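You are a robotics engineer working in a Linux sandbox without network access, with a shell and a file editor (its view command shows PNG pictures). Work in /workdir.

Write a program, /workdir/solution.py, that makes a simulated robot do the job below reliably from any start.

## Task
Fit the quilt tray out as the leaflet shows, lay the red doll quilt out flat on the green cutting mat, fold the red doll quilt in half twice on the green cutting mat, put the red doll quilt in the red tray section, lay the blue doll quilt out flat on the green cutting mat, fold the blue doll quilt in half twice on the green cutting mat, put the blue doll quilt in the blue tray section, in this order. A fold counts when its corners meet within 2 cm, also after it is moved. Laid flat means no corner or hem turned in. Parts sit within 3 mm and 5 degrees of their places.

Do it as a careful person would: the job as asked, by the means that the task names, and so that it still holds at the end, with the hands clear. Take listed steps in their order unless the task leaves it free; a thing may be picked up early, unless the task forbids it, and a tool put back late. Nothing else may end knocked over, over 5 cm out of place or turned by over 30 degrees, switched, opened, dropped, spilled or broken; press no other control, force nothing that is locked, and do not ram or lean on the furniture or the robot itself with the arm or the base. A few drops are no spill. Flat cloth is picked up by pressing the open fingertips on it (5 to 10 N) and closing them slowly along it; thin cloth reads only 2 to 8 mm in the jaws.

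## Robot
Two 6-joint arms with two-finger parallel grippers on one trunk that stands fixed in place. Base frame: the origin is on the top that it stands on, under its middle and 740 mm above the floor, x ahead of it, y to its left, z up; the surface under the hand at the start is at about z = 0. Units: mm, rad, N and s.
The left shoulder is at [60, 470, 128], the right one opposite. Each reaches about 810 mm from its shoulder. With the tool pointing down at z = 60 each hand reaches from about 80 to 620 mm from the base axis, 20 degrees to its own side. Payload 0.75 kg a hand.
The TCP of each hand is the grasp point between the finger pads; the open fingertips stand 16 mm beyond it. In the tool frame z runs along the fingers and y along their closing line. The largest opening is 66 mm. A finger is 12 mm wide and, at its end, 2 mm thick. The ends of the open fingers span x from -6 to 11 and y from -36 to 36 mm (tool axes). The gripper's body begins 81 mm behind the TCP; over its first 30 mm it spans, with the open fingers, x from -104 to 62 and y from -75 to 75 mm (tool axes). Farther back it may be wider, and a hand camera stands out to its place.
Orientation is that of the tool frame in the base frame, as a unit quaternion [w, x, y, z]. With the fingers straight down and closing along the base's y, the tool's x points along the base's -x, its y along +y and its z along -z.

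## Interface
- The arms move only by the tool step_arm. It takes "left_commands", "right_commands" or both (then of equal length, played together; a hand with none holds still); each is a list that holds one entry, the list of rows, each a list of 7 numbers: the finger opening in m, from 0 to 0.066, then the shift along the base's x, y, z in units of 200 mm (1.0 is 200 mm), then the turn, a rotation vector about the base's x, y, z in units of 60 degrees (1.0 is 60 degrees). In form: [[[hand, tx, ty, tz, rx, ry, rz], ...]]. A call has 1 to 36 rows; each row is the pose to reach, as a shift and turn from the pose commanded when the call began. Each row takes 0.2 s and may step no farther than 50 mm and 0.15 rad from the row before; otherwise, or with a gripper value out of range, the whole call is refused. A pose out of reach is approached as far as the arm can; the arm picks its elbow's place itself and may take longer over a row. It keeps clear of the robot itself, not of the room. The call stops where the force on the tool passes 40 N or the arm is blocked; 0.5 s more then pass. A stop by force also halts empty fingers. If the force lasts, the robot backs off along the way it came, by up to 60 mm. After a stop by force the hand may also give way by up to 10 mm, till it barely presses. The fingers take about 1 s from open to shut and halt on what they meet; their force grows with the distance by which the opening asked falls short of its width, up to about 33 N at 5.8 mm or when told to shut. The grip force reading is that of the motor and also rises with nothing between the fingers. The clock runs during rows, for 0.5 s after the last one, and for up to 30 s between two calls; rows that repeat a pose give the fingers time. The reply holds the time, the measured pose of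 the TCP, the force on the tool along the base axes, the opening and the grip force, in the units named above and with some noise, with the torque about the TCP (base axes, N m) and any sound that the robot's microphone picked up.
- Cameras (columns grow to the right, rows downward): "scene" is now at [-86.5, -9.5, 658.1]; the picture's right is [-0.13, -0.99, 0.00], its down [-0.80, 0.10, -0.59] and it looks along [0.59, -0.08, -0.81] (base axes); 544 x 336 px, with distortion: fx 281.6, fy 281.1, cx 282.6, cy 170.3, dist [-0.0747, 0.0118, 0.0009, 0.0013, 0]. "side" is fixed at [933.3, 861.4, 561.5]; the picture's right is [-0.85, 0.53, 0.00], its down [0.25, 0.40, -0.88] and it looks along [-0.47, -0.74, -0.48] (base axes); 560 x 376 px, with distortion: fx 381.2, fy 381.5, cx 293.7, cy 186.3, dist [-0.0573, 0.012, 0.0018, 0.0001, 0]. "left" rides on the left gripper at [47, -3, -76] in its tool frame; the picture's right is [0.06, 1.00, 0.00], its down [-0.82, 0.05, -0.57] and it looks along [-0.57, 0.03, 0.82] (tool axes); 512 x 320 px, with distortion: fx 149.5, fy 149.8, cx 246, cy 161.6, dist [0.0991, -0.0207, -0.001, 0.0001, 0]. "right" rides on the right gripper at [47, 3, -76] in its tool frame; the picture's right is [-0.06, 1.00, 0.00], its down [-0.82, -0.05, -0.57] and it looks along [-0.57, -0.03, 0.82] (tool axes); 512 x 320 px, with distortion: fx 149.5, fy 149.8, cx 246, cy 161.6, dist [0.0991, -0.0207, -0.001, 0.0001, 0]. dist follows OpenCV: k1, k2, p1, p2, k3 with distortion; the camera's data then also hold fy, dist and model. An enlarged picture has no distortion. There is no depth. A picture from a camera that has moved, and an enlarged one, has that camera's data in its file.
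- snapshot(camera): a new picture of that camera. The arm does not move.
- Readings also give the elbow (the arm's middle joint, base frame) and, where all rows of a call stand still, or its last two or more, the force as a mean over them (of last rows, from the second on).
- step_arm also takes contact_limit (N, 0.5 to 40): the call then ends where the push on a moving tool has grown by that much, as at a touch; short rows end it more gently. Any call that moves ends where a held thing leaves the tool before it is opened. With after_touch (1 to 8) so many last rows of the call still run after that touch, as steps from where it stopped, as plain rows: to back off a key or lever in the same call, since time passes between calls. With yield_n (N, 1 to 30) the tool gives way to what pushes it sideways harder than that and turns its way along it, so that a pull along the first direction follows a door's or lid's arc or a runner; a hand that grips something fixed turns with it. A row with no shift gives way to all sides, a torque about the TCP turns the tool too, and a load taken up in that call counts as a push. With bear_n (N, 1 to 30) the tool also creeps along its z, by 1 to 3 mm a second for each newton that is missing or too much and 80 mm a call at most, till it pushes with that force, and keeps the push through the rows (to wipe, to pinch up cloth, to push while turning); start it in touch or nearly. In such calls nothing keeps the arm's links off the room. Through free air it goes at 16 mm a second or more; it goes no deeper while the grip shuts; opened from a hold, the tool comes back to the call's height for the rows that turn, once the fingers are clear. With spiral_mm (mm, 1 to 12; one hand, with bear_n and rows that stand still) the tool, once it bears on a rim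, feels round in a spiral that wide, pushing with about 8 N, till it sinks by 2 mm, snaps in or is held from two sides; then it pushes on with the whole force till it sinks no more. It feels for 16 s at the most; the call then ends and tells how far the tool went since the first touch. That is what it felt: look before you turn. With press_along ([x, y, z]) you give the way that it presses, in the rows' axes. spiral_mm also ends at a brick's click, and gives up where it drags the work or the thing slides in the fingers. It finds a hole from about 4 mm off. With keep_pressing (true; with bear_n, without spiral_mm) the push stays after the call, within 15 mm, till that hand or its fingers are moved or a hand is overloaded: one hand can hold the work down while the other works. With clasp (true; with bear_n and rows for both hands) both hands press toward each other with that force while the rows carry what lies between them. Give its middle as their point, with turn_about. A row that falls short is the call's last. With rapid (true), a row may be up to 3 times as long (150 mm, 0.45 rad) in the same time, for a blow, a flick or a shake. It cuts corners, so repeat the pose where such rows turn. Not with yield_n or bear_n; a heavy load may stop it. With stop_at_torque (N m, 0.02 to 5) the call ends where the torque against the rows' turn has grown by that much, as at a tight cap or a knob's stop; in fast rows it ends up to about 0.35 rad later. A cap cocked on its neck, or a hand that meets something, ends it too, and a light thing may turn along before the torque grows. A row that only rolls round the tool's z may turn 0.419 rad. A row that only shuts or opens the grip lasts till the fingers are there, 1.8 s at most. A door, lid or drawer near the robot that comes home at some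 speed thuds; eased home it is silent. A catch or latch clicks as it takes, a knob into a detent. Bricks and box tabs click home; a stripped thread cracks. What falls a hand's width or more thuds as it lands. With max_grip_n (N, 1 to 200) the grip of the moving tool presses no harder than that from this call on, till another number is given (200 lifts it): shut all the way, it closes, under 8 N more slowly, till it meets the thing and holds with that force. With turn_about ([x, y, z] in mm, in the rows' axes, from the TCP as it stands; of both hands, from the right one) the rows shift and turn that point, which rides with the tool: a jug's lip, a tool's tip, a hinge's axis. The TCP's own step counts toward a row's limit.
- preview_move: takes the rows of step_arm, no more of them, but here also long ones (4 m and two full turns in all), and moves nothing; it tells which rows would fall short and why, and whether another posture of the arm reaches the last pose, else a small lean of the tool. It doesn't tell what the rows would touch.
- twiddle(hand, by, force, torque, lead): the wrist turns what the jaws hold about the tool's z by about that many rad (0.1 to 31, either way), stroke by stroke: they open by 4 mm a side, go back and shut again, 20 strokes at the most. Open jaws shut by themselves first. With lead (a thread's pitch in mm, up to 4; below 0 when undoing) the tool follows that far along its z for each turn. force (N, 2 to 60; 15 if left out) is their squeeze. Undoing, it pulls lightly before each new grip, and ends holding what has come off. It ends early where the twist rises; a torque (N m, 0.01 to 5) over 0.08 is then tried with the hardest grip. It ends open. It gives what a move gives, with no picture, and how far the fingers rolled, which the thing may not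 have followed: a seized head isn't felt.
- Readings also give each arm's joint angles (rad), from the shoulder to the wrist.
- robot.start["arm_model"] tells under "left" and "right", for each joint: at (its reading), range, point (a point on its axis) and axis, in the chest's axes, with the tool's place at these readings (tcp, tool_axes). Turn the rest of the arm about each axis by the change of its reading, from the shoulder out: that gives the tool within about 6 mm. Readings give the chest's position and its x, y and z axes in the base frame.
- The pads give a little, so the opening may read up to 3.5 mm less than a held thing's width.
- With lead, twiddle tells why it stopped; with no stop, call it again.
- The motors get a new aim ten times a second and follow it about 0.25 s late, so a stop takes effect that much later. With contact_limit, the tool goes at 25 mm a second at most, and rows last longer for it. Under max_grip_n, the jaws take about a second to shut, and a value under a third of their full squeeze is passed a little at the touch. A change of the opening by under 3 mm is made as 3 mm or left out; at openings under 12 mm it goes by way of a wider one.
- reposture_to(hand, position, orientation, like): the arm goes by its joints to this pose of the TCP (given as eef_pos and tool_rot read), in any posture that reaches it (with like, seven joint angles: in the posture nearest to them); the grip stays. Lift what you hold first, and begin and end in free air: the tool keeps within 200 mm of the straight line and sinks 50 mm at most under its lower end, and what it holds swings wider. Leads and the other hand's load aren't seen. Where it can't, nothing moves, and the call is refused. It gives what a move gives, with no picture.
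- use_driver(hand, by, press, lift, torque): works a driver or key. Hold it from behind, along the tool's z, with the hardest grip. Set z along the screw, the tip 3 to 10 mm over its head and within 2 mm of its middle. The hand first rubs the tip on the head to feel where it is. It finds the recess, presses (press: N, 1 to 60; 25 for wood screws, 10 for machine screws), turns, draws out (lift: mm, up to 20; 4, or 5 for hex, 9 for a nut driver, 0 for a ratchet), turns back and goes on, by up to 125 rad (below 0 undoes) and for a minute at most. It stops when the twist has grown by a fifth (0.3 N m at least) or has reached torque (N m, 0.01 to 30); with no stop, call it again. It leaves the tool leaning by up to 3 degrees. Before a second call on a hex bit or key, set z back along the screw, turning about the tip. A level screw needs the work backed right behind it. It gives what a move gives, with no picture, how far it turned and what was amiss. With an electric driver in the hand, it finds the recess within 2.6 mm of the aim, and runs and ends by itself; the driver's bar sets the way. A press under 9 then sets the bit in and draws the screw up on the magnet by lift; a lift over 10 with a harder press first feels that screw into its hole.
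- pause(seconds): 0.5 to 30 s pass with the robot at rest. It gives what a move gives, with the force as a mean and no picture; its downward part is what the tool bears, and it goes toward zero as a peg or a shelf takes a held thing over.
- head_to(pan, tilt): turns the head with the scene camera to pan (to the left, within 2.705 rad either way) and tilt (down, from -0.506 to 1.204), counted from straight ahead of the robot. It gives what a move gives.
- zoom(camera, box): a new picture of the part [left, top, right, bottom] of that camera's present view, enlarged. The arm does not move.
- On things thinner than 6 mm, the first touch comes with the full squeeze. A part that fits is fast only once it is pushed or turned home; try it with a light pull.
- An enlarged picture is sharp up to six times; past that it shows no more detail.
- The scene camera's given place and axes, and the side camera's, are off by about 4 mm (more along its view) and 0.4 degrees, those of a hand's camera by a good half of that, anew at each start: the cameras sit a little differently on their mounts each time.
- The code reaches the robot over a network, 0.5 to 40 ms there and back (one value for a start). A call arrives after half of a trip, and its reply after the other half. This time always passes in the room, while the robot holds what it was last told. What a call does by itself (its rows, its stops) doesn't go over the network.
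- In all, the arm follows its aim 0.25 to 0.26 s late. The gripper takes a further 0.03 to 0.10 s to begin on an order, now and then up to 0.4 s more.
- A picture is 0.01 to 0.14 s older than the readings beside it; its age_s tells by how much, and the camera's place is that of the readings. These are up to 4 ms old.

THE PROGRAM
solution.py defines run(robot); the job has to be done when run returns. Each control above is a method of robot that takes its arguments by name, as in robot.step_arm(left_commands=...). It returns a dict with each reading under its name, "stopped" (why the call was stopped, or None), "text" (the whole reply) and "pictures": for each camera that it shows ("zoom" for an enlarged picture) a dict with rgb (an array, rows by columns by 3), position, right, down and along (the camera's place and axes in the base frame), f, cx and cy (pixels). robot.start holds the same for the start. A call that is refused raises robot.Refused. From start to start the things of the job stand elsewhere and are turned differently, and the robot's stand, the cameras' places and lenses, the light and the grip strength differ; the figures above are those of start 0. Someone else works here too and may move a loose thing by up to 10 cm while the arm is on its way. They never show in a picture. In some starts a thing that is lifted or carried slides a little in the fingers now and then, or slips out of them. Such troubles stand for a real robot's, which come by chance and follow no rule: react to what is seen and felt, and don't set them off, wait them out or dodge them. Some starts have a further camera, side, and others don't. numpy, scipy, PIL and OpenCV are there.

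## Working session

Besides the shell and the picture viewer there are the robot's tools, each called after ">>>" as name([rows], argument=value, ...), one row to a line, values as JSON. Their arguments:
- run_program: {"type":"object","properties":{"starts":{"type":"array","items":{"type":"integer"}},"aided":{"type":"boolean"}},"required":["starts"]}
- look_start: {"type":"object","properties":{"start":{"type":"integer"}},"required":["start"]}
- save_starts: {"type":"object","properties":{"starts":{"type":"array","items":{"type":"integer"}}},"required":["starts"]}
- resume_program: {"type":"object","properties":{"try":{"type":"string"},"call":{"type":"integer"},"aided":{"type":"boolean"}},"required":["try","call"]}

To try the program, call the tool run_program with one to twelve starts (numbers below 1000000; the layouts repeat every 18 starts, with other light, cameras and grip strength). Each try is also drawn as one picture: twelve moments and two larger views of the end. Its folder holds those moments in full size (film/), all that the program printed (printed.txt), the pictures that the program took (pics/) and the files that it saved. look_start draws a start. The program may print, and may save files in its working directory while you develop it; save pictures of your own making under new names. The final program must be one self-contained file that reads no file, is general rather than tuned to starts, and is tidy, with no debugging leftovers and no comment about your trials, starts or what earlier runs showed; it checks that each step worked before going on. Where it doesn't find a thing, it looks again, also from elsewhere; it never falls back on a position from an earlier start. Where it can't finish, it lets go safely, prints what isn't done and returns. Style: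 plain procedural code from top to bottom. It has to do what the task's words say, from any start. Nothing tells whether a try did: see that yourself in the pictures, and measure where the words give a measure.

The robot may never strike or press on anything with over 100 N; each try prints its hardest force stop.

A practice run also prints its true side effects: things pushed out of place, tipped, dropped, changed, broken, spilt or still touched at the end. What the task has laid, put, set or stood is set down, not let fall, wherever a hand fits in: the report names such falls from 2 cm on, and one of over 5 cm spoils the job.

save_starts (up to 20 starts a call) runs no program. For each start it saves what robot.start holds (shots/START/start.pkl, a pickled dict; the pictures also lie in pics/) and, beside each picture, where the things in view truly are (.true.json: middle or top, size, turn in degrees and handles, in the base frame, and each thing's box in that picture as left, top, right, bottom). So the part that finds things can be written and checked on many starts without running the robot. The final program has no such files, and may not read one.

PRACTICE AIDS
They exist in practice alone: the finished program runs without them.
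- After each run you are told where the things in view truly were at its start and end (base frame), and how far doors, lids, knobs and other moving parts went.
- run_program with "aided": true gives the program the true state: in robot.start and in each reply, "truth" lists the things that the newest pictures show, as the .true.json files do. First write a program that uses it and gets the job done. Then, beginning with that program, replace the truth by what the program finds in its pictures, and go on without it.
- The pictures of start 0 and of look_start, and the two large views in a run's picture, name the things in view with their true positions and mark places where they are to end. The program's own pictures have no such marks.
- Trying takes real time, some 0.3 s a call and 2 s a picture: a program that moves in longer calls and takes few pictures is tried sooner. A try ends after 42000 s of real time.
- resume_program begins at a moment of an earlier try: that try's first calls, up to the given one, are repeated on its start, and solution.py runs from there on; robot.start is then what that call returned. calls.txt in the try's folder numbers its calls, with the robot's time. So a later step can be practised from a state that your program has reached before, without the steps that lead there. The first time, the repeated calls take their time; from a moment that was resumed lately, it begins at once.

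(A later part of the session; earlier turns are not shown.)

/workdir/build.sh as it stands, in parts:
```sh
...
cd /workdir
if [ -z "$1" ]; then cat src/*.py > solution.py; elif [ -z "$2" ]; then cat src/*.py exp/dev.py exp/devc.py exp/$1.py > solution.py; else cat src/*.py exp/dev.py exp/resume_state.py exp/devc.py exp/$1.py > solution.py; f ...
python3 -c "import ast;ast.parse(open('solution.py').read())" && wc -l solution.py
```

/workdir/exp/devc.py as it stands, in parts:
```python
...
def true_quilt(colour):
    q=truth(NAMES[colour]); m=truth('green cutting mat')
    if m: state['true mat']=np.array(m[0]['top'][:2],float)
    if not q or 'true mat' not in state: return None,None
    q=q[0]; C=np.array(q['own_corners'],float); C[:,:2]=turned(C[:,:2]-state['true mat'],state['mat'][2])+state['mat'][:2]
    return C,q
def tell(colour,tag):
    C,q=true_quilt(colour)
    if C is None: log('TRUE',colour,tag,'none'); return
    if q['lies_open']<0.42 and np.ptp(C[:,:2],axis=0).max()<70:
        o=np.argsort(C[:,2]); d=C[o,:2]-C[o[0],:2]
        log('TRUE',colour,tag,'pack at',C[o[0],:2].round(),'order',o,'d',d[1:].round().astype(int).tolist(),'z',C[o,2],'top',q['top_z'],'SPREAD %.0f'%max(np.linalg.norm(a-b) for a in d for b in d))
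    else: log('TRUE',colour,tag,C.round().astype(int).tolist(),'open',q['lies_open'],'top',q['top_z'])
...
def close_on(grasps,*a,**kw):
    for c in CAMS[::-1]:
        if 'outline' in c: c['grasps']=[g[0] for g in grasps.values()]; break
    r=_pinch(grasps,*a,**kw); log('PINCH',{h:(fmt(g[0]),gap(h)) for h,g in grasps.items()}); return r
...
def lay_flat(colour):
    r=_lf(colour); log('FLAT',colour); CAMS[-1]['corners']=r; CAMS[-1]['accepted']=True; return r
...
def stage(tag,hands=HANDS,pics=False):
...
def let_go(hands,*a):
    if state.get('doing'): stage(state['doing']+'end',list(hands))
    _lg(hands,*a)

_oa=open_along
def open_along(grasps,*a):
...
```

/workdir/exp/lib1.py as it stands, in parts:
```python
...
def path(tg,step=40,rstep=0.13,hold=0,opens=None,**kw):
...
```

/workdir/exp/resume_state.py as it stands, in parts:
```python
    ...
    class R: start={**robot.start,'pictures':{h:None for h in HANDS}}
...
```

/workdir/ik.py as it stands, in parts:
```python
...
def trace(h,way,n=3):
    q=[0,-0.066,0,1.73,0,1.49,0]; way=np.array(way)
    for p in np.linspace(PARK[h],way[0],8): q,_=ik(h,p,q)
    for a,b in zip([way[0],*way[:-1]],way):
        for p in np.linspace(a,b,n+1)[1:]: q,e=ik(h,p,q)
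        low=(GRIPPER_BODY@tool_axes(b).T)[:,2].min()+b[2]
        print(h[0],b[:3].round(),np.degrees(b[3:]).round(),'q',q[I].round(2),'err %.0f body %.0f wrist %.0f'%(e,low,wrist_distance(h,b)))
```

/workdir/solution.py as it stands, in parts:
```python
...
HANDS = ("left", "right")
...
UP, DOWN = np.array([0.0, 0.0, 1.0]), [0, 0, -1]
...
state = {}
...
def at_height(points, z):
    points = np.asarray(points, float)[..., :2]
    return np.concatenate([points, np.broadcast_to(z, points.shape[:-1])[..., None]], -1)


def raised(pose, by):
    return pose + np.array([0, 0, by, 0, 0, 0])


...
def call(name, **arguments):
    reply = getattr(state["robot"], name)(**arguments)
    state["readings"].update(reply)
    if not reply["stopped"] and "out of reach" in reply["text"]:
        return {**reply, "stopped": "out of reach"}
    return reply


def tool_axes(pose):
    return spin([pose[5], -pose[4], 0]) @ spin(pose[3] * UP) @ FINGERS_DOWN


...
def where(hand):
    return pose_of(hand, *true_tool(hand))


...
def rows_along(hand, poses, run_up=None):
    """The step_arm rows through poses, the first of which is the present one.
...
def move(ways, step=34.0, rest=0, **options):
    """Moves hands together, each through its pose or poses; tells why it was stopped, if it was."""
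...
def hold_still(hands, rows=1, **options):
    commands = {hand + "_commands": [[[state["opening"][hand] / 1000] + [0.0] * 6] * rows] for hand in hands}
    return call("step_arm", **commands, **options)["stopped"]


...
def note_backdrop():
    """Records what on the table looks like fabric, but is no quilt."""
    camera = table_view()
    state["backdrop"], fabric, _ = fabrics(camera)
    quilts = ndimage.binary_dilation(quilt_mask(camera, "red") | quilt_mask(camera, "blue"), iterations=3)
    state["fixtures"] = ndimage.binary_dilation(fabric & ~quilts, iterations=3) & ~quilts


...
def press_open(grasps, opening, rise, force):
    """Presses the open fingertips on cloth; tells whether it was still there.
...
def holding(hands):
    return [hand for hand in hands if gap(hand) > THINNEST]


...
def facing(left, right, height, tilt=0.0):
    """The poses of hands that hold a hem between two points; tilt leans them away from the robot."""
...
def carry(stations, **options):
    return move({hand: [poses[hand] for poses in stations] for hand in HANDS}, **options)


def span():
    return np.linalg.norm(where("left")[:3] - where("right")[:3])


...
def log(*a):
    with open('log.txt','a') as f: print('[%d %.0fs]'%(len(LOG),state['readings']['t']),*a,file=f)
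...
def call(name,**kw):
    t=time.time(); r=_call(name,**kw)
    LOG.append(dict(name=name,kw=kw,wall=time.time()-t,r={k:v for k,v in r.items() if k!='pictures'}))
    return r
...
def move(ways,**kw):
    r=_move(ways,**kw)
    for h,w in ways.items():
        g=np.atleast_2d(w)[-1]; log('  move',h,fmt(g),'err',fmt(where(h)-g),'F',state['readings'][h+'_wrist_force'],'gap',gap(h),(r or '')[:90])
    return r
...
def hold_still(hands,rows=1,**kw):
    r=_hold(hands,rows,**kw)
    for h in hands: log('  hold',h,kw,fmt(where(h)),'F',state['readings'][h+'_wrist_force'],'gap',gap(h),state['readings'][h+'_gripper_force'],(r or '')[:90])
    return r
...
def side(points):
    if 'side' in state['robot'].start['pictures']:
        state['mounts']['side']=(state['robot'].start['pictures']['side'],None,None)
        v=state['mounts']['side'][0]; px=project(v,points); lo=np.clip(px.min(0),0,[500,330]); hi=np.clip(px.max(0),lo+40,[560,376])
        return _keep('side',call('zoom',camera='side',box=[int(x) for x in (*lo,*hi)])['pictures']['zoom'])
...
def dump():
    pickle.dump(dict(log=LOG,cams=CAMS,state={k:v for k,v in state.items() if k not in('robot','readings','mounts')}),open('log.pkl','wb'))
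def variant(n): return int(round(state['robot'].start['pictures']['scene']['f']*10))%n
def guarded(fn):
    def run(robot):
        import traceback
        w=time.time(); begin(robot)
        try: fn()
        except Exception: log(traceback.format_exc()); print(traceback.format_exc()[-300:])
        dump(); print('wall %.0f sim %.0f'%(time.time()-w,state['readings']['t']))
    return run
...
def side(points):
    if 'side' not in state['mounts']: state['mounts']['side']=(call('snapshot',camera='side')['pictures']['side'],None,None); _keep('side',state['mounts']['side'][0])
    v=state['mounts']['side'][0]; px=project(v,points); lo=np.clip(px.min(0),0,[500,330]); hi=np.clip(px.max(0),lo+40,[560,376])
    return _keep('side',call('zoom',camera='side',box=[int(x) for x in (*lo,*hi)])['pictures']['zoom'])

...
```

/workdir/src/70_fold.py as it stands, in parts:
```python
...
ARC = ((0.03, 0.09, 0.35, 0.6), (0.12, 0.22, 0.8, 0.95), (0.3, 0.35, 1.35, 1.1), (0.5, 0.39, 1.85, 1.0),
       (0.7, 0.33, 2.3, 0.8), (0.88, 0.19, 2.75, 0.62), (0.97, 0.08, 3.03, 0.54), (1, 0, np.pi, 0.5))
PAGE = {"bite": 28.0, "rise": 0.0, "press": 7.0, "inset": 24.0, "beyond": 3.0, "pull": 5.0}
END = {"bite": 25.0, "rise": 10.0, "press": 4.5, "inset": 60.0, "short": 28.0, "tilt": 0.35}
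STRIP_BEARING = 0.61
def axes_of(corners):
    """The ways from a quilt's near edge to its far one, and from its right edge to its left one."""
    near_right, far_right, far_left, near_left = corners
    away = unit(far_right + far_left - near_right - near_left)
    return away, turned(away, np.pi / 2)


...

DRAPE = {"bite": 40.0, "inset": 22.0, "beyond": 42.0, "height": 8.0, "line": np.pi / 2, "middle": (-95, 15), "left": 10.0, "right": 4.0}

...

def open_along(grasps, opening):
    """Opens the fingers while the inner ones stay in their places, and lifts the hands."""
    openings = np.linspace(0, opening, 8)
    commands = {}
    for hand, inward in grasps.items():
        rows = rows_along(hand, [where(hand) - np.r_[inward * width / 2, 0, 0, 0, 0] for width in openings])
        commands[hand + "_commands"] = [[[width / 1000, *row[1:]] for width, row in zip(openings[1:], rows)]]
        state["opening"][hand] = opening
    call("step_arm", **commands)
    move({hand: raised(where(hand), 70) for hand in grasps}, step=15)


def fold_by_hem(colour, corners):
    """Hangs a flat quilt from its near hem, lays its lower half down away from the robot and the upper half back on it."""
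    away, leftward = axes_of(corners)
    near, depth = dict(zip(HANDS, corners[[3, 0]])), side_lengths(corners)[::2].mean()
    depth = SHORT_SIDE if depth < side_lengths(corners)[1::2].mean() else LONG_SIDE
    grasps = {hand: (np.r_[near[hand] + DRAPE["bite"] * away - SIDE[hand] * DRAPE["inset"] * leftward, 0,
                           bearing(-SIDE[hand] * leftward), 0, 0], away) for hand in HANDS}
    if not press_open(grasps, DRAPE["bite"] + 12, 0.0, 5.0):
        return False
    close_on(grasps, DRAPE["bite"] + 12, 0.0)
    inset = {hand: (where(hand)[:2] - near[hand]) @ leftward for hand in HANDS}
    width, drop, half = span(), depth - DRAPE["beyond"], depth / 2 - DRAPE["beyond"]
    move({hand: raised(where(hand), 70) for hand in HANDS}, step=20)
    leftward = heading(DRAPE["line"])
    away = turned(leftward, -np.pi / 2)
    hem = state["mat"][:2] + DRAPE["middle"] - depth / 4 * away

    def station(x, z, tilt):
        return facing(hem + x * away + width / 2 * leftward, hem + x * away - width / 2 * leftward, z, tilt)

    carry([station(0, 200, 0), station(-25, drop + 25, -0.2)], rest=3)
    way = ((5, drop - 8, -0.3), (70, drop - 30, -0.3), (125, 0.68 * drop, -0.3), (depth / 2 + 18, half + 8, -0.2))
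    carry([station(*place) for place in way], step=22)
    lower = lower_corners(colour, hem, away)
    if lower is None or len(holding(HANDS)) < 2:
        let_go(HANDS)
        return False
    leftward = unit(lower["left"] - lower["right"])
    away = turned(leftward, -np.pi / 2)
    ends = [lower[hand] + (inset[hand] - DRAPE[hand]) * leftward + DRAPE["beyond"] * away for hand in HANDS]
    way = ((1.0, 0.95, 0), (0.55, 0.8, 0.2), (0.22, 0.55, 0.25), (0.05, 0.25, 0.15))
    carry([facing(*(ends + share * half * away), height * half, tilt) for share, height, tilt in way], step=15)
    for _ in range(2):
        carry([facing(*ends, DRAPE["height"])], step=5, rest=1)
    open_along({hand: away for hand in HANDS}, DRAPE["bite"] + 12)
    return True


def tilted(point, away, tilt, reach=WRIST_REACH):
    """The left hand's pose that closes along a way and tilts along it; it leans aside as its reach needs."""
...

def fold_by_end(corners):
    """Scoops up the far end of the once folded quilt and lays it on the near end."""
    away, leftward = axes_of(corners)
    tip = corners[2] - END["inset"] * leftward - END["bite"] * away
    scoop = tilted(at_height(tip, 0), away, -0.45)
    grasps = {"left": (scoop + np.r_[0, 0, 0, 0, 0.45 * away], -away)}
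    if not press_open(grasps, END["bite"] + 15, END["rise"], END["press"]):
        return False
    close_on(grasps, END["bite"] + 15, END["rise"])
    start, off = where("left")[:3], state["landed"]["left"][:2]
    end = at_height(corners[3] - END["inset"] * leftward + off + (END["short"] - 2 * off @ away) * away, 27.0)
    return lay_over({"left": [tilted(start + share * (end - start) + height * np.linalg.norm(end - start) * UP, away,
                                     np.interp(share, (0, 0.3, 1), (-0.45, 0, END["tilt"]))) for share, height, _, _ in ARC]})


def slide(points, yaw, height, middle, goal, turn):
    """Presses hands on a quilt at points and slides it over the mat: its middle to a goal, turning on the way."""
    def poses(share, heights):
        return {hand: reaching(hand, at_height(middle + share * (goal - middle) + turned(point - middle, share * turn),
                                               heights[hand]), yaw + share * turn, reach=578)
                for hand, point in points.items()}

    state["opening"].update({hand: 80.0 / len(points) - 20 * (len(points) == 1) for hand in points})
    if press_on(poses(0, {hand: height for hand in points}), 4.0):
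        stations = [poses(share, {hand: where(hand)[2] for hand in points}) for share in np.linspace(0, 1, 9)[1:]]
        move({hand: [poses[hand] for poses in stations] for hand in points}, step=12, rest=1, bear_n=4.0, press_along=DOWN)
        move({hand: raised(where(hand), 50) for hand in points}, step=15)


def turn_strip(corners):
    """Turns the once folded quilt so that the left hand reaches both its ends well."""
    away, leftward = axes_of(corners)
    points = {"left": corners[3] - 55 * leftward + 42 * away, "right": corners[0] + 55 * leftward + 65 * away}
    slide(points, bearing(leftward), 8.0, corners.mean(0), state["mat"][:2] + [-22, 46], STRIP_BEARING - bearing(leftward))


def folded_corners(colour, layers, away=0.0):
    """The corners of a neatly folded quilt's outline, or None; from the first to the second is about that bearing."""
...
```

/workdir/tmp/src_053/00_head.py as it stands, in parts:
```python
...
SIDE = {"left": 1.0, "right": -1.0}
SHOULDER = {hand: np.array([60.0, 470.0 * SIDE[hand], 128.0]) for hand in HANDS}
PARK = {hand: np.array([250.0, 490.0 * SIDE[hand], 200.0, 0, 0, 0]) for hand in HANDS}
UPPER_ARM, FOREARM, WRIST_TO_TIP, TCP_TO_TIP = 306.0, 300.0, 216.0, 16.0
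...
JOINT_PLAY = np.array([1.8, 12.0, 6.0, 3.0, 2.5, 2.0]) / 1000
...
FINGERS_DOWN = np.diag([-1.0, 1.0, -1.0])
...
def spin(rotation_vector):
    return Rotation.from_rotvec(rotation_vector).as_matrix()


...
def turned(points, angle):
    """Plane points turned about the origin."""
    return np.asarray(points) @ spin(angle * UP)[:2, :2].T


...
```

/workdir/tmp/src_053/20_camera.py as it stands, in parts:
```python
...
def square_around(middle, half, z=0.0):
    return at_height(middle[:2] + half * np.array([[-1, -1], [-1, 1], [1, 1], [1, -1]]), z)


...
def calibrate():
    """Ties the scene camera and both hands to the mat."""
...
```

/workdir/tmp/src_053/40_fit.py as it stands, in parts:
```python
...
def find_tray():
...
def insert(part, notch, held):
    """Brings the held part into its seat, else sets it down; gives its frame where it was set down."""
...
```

```bash
cd /workdir && python3 - <<'EOF'
s=open('src/70_fold.py').read()
s=s.replace('''DRAPE = {"bite": 40.0, "inset": 22.0, "beyond": 42.0, "height": 8.0, "line": np.pi / 2, "middle": (-95, 15), "left": 10.0, "right": 4.0}''',
'''DRAPE = {"bite": 40.0, "inset": 22.0, "beyond": 42.0, "height": 8.0, "line": np.pi / 2, "middle": (-85, 20), "left": 7.0, "right": 7.0,
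         "tilt": 0.0, "release": "draw"}''')
s=s.replace('''def open_along(grasps, opening):
    """Opens the fingers while the inner ones stay in their places, and lifts the hands."""
    openings = np.linspace(0, opening, 8)
    commands = {}
    for hand, inward in grasps.items():
        rows = rows_along(hand, [where(hand) - np.r_[inward * width / 2, 0, 0, 0, 0] for width in openings])
        commands[hand + "_commands"] = [[[width / 1000, *row[1:]] for width, row in zip(openings[1:], rows)]]
        state["opening"][hand] = opening
    call("step_arm", **commands)
    move({hand: raised(where(hand), 70) for hand in grasps}, step=15)
''','''def open_along(grasps, opening):
    """Opens the fingers while the inner ones stay in their places."""
    commands = {}
    for hand, inward in grasps.items():
        openings = np.linspace(state["opening"][hand], opening, 8)
        closing = tool_axes(where(hand))[:, 1]
        closing = closing * np.sign(closing[:2] @ inward)
        rows = rows_along(hand, [where(hand) - np.r_[closing * (width - openings[0]) / 2, 0, 0, 0] for width in openings])
        commands[hand + "_commands"] = [[[width / 1000, *row[1:]] for width, row in zip(openings[1:], rows)]]
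        state["opening"][hand] = opening
    call("step_arm", **commands)


def release(grasps, how):
    if how == "draw":
        let_go(list(grasps), 26.0)
    if how == "drop":
        open_along(grasps, 36.0)
        move({hand: where(hand) - np.r_[60 * tool_axes(where(hand))[:, 2], 0, 0, 0] for hand in grasps}, step=15)
    if how == "iron":
        before = {hand: where(hand) for hand in grasps}
        open_along(grasps, 52.0)
        move({hand: raised(where(hand), 25) for hand in grasps}, step=12)
        state["opening"].update({hand: 26.0 for hand in grasps})
        move({hand: [raised(before[hand], z) - np.r_[11 * grasps[hand], 0, 0, 0, 0] for z in (25, 5)] for hand in grasps}, step=6, rest=1)
        hold_still(grasps, rows=4, bear_n=2.0, press_along=DOWN)
        open_along(grasps, 52.0)
        move({hand: raised(where(hand), 70) for hand in grasps}, step=15)
''')
s=s.replace('''width, drop, half = span(), depth - DRAPE["beyond"], depth / 2 - DRAPE["beyond"]''','''width, drop, half = span(), depth - DRAPE["bite"] - 2, depth / 2 - DRAPE["bite"] - 2''')
s=s.replace('''carry([station(0, 200, 0), station(-25, drop + 25, -0.2)], rest=3)
    way = ((5, drop - 8, -0.3), (70, drop - 30, -0.3), (125, 0.68 * drop, -0.3), (depth / 2 + 18, half + 8, -0.2))''','''carry([station(10, 200, 0), station(-7, drop + 25, -0.2)], rest=3)
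    way = ((23, drop - 8, -0.3), (85, drop - 30, -0.3), (130, 0.68 * drop, -0.3), (depth / 2 + 18, half + 8, -0.2))''')
s=s.replace('''(0.22, 0.55, 0.25), (0.05, 0.25, 0.15))''','''(0.22, 0.55, 0.3), (0.07, 0.3, 0.15 + 0.8 * DRAPE["tilt"]))''')
s=s.replace('''carry([facing(*ends, DRAPE["height"])], step=5, rest=1)
    open_along({hand: away for hand in HANDS}, DRAPE["bite"] + 12)
''','''carry([facing(*ends, DRAPE["height"], DRAPE["tilt"])], step=5, rest=1)
    release({hand: away for hand in HANDS}, DRAPE["release"])
    state["let go at"] = hem + depth * away
''')
a=s.index('def fold_by_end'); b=s.index('def slide')
s=s[:a]+'''def fold_by_end(colour, corners):
    """Scoops up the far end of the once folded quilt and lays it on the near end."""
    away, leftward = axes_of(corners)
    tip = corners[2] - END["inset"] * leftward - END["bite"] * away
    scoop = tilted(at_height(tip, 0), away, -0.45)
    grasps = {"left": (scoop + np.r_[0, 0, 0, 0, 0.45 * away], -away)}
    if not press_open(grasps, END["bite"] + 15, END["rise"], END["press"]):
        return False
    close_on(grasps, END["bite"] + 15, END["rise"])
    start = where("left")[:3]
    inset = (corners[2] - start[:2]) @ leftward - END["aside"]

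    def arc(corner):
        end = at_height(corner - inset * leftward + END["short"] * away, END["height"])
        return [tilted(start + share * (end - start) + height * np.linalg.norm(end - start) * UP, away,
                       np.interp(share, (0, 0.3, 1), (-0.45, 0, END["tilt"]))) for share, height, _, _ in ARC]

    move({"left": arc(corners[3])[:4]}, step=20)
    lower = lower_corners(colour, corners[[0, 3]].mean(0), away)
    if lower is None or not holding(["left"]):
        let_go(["left"])
        return False
    way = arc(lower["left"])
    move({"left": [*way[4:-1], raised(way[-1], 9)]}, step=20)
    for _ in range(2):
        move({"left": way[-1]}, step=4, rest=1)
    release({"left": -away}, END["release"])
    return True


'''+s[b:]
s=s.replace('''"short": 28.0, "tilt": 0.35}''','''"short": 28.0, "tilt": 0.35, "height": 27.0, "aside": 0.0, "release": "draw"}''')
s=s.replace("< 8000","< 6000")
open('src/70_fold.py','w').write(s)
s=open('exp/devc.py').read()
a=s.index('_oa=open_along')
s=s[:a]+'''_rl=release
def release(grasps,*a):
    stage(state['doing']+'end',list(grasps)); d=state['doing']; state['doing']=None; _rl(grasps,*a); state['doing']=d
_lc=lower_corners
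def lower_corners(colour,hem,away):
    state['tag']=state['doing']+'mid'; r=_lc(colour,hem,away); CAMS[-1].update(C=true_quilt(colour)[0],stage=state['tag'],lower=r); tell(colour,'mid'); log('LOWER',r)
    if state.get('pics'): side(square_around(hem+70*away,160,40))
    return r
'''
open('exp/devc.py','w').write(s)
EOF
cat > exp/j2.py <<'EOF'
V1=[dict(bite=40.,beyond=40.,tilt=0.4,height=14.,release='draw'),dict(bite=26.,beyond=26.,tilt=0.4,height=14.,release='draw'),
    dict(bite=40.,beyond=38.,tilt=0.,height=9.,release='iron'),dict(bite=40.,beyond=36.,tilt=0.7,height=20.,release='drop')]
V2=[dict(bite=40.,short=42.,tilt=0.35,inset=60.,release='draw'),dict(bite=32.,short=32.,tilt=0.35,inset=60.,release='draw'),
    dict(bite=40.,short=42.,tilt=0.7,inset=48.,release='drop')]
def main():
    calibrate(); find_tray(); note_backdrop(); state['tried']={'red':[],'blue':[]}; state['pics']=True
    v=variant(12); k=0
    while state['readings']['t']<560:
        c=lay_flat('red'); DRAPE.update(V1[(v+k)%4]); DRAPE.update(dict(zip(HANDS,((7.,7.),(12.,3.))[(v//4+k//2)%2]))); END.update(V2[(v+k)%3]); k+=1
        if not fold_by_hem('red',c) or (c:=folded_corners('red',2)) is None: continue
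        side(square_around(state['mat']+[-90,0,0],170,10))
        turn_strip(c)
        if (c:=folded_corners('red',2,STRIP_BEARING)) is None or not fold_by_end('red',c): continue
        folded_corners('red',4,STRIP_BEARING); side(square_around(np.r_[c[3],0]+[40,20,0],120,10)); dump()
run=guarded(main)
EOF
./build.sh j2; sed -n '/^def find_tray/,/^def /p' src/40_fit.py; sed -n '/^def fit_out_tray/,$p' src/40_fit.py; sed -n '/^def calibrate/,$p' src/20_camera.py; python3 -m pyflakes solution.py | head
```

```text
1959 solution.py
def find_tray():
    near = state.get("tray", upright(at_height(state["mat"], 0), 0))
    for reach in (150 if "tray" in state else 480, 600):
        found = tray_in_scene(near, reach)
        if found:
            note_tray(state.setdefault("scene to hand", np.eye(4)) @ found[1])
            return
        park()
    raise Unfinished("the tray was not found")


def best_part(camera, part, middle, reach, yaws):
def fit_out_tray():
    find_tray()
    for part, notch in ((DIVIDER, None), (CEDAR, 60.0), (CEDAR, -60.0), (LAVENDER, 0.0)):
        fit_part(part, notch)
    park()

def calibrate():
    """Ties the scene camera and both hands to the mat."""
    park()
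    pan, tilt = state["readings"]["head pan, tilt"]
    for turn in ((0, 0), (0.3, 0), (-0.3, 0), (0, -0.2), (0, 0.2)):
        if any(turn):
            call("head_to", pan=pan + turn[0], tilt=min(tilt + turn[1], 1.2))
        if find_mat():
            break
    else:
        raise Unfinished("the cutting mat was not found")
    stations = ((-60, 120, 150, -0.5, 0), (-150, 130, 120, 0.4, 0), (-120, 40, 110, -0.3, 0.35),
                (20, 110, 110, -1.5, 0), (40, 90, 120, -0.8, 0.3), (-130, 100, 150, -1.3, 0))
    for hand in HANDS:
        good, pictures = 0, []
        for x, y, z, yaw, lean in stations:
            point = at_height(state["mat"][:2] + [x, y * SIDE[hand]], z)
            move({hand: reaching(hand, point, yaw * SIDE[hand], lean)}, rest=1)
            good += learn_offsets(hand)
            pictures.append(state["mounts"][hand][0]["rgb"])
        state["fingers"][hand] = finger_offset(pictures, *state["mounts"][hand])
        park([hand])
        if good < 2:
            raise Unfinished(f"the {hand} hand's camera could not see the mat's grid")


def begin(robot):
    start = robot.start
    state.clear()
    state.update(robot=robot, readings=dict(start),
                 opening={hand: WIDE_OPEN for hand in HANDS}, slack={hand: np.zeros(6) for hand in HANDS},
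                 offsets={hand: np.zeros(18) for hand in HANDS}, doubt={hand: np.eye(18) for hand in HANDS})
    state["mat colour"], state["fingers"] = {}, {hand: np.zeros(3) for hand in HANDS}
    state["mounts"] = {hand: (start["pictures"][hand], *read_tool(hand)) for hand in HANDS}
python3.13: No module named pyflakes
```

```bash
cd /workdir && sed -i 's/    release({hand: away for hand in HANDS}, DRAPE\["release"\])/    release({hand: away * (-1 if DRAPE["release"] == "drop" else 1) for hand in HANDS}, DRAPE["release"])/' src/70_fold.py && cat ik.py | head -40; cat > mock.py <<'EOF'
# mock.py: ideal robot for dry runs of motion code. usage: from mock import *; then call src functions
from lib import *
import lib
class Mock:
    class Refused(Exception): pass
    def __init__(s):
        s.r={'t':0.}; s.trace=[]
        for h in HANDS: s.set(h,PARK[h][:3]-TCP_TO_TIP*FINGERS_DOWN[:,2],FINGERS_DOWN); s.r[h+'_finger_gap']=66.
    def set(s,h,p,R):
        x,y,z,w=Rotation.from_matrix(R).as_quat(); s.r[h+'_eef_pos']=list(p); s.r[h+'_tool_rot']=[w,x,y,z]
    def step_arm(s,**kw):
        for h in HANDS:
            rows=kw.get(h+'_commands')
            if not rows: continue
            rows=np.array(rows[0]); assert 1<=len(rows)<=36
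            d=np.diff(np.vstack([np.zeros(6),rows[:,1:]]),axis=0); assert np.linalg.norm(d[:,:3],axis=1).max()*200<=50,'step'; assert np.linalg.norm(d[:,3:],axis=1).max()*np.pi/3<=0.16,'turn'; assert 0<=rows[:,0].min() and rows[:,0].max()<=0.066
            w,x,y,z=s.r[h+'_tool_rot']; R=Rotation.from_quat([x,y,z,w]).as_matrix(); p=np.array(s.r[h+'_eef_pos'])
            for row in rows: s.trace.append((h,p+row[1:4]*200,spin(row[4:]*np.pi/3)@R))
            s.set(h,*s.trace[-1][1:]); s.r[h+'_finger_gap']=max(rows[-1,0]*1000,6); n=len(rows)
        s.r['t']+=n*0.2+0.5
        return {**s.r,'stopped':None,'text':''}
def setup(my=0.):
    lib.JOINT_PLAY[:]=0; m=Mock(); state.clear()
    state.update(robot=m,readings=dict(m.r),opening={h:66. for h in HANDS},slack={h:np.zeros(6) for h in HANDS},offsets={h:np.zeros(18) for h in HANDS},fingers={h:np.zeros(3) for h in HANDS},mat=np.array([380.,my,0]))
    lib.quilt_has_moved=lambda:False
    return m
EOF
cat > tmp/t1.py <<'EOF'
import sys; sys.path.insert(0,'/workdir')
from mock import *
exec(open('exp/j2.py').read().split('def main')[0])
lib.lower_corners=lambda c,hem,away:{h:hem+SIDE[h]*w*turned(away,np.pi/2) for h in HANDS}
for my in (0,-50):
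  for v in V1:
    m=setup(my); w=149; DRAPE.update(v); r=fold_by_hem('red',np.array([[215,-130],[490,-130],[490,168],[215,168.]])+[0,my]); print(r,m.r['t'],where('left'),where('right'))
  for v in V2:
    m=setup(my); w=70; END.update(v); c=turned(np.array([[-149,-70],[149,-70],[149,70],[-149,70.]]),STRIP_BEARING)+[358,46+my]; r=fold_by_end('red',c); print(r,m.r['t'],where('left'),max(np.linalg.norm(p-200*R[:,2]-SHOULDER[h]) for h,p,R in m.trace))
EOF
python3 tmp/t1.py; ./build.sh j2
```

```text
from lib import *
from kin import fk
I=[0,1,3,4,5,6]
def ik(h,pose,q):
    A=tool_axes(pose); tcp=pose[:3]-16*A[:,2]; q=np.array(q,float)
    for _ in range(60):
        p,R,pts,axs=fk(h,q); e=np.r_[tcp-p,200*spin_between(R,A)]
        if np.linalg.norm(e)<0.2: break
        J=np.vstack([np.cross(axs,p-pts).T,200*axs.T]); d=np.linalg.solve(J.T@J+4*np.eye(6),J.T@e); q[I]+=d*min(1,0.3/abs(d).max())
    return q,np.linalg.norm(e)
def trace(h,way,n=3):
    q=[0,-0.066,0,1.73,0,1.49,0]; way=np.array(way)
    for p in np.linspace(PARK[h],way[0],8): q,_=ik(h,p,q)
    for a,b in zip([way[0],*way[:-1]],way):
        for p in np.linspace(a,b,n+1)[1:]: q,e=ik(h,p,q)
        low=(GRIPPER_BODY@tool_axes(b).T)[:,2].min()+b[2]
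        print(h[0],b[:3].round(),np.degrees(b[3:]).round(),'q',q[I].round(2),'err %.0f body %.0f wrist %.0f'%(e,low,wrist_distance(h,b)))
True 23.2 [242.88 140.    69.26  -1.57   0.4    0.  ] [ 242.88 -114.     69.26    1.57    0.4    -0.  ]
True 23.2 [228.88 140.    69.26  -1.57   0.4    0.  ] [ 228.88 -114.     69.26    1.57    0.4     0.  ]
True 30.599999999999998 [240.25 140.    84.    -1.57   0.     0.  ] [ 240.25 -114.     84.      1.57    0.      0.  ]
True 24.400000000000002 [237.36 140.    77.49  -1.57   0.7    0.  ] [ 237.36 -114.     77.49    1.57    0.7     0.  ]
True 18.0 [247.71 -18.89  83.36  -0.96   0.29   0.2 ] 569.9036860806087
True 18.0 [239.51 -24.62  83.36  -0.96   0.29   0.2 ] 572.8590793617584
True 19.0 [237.3  -11.52  84.49  -0.96   0.57   0.4 ] 577.7494338573958
True 23.2 [242.88  90.    69.26  -1.57   0.4   -0.  ] [ 242.88 -164.     69.26    1.57    0.4    -0.  ]
True 23.2 [228.88  90.    69.26  -1.57   0.4   -0.  ] [ 228.88 -164.     69.26    1.57    0.4     0.  ]
True 30.599999999999998 [240.25  90.    84.    -1.57   0.     0.  ] [ 240.25 -164.     84.      1.57    0.      0.  ]
True 24.400000000000002 [237.36  90.    77.49  -1.57   0.7    0.  ] [ 237.36 -164.     77.49    1.57    0.7     0.  ]
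True 18.2 [242.74 -61.64  82.7   -0.96   0.37   0.08] 586.140370210179
True 18.2 [234.54 -67.37  82.7   -0.96   0.37   0.08] 588.5377923802822
True 19.2 [230.23 -50.87  83.19  -0.96   0.69   0.23] 588.2006628140138
1959 solution.py
```

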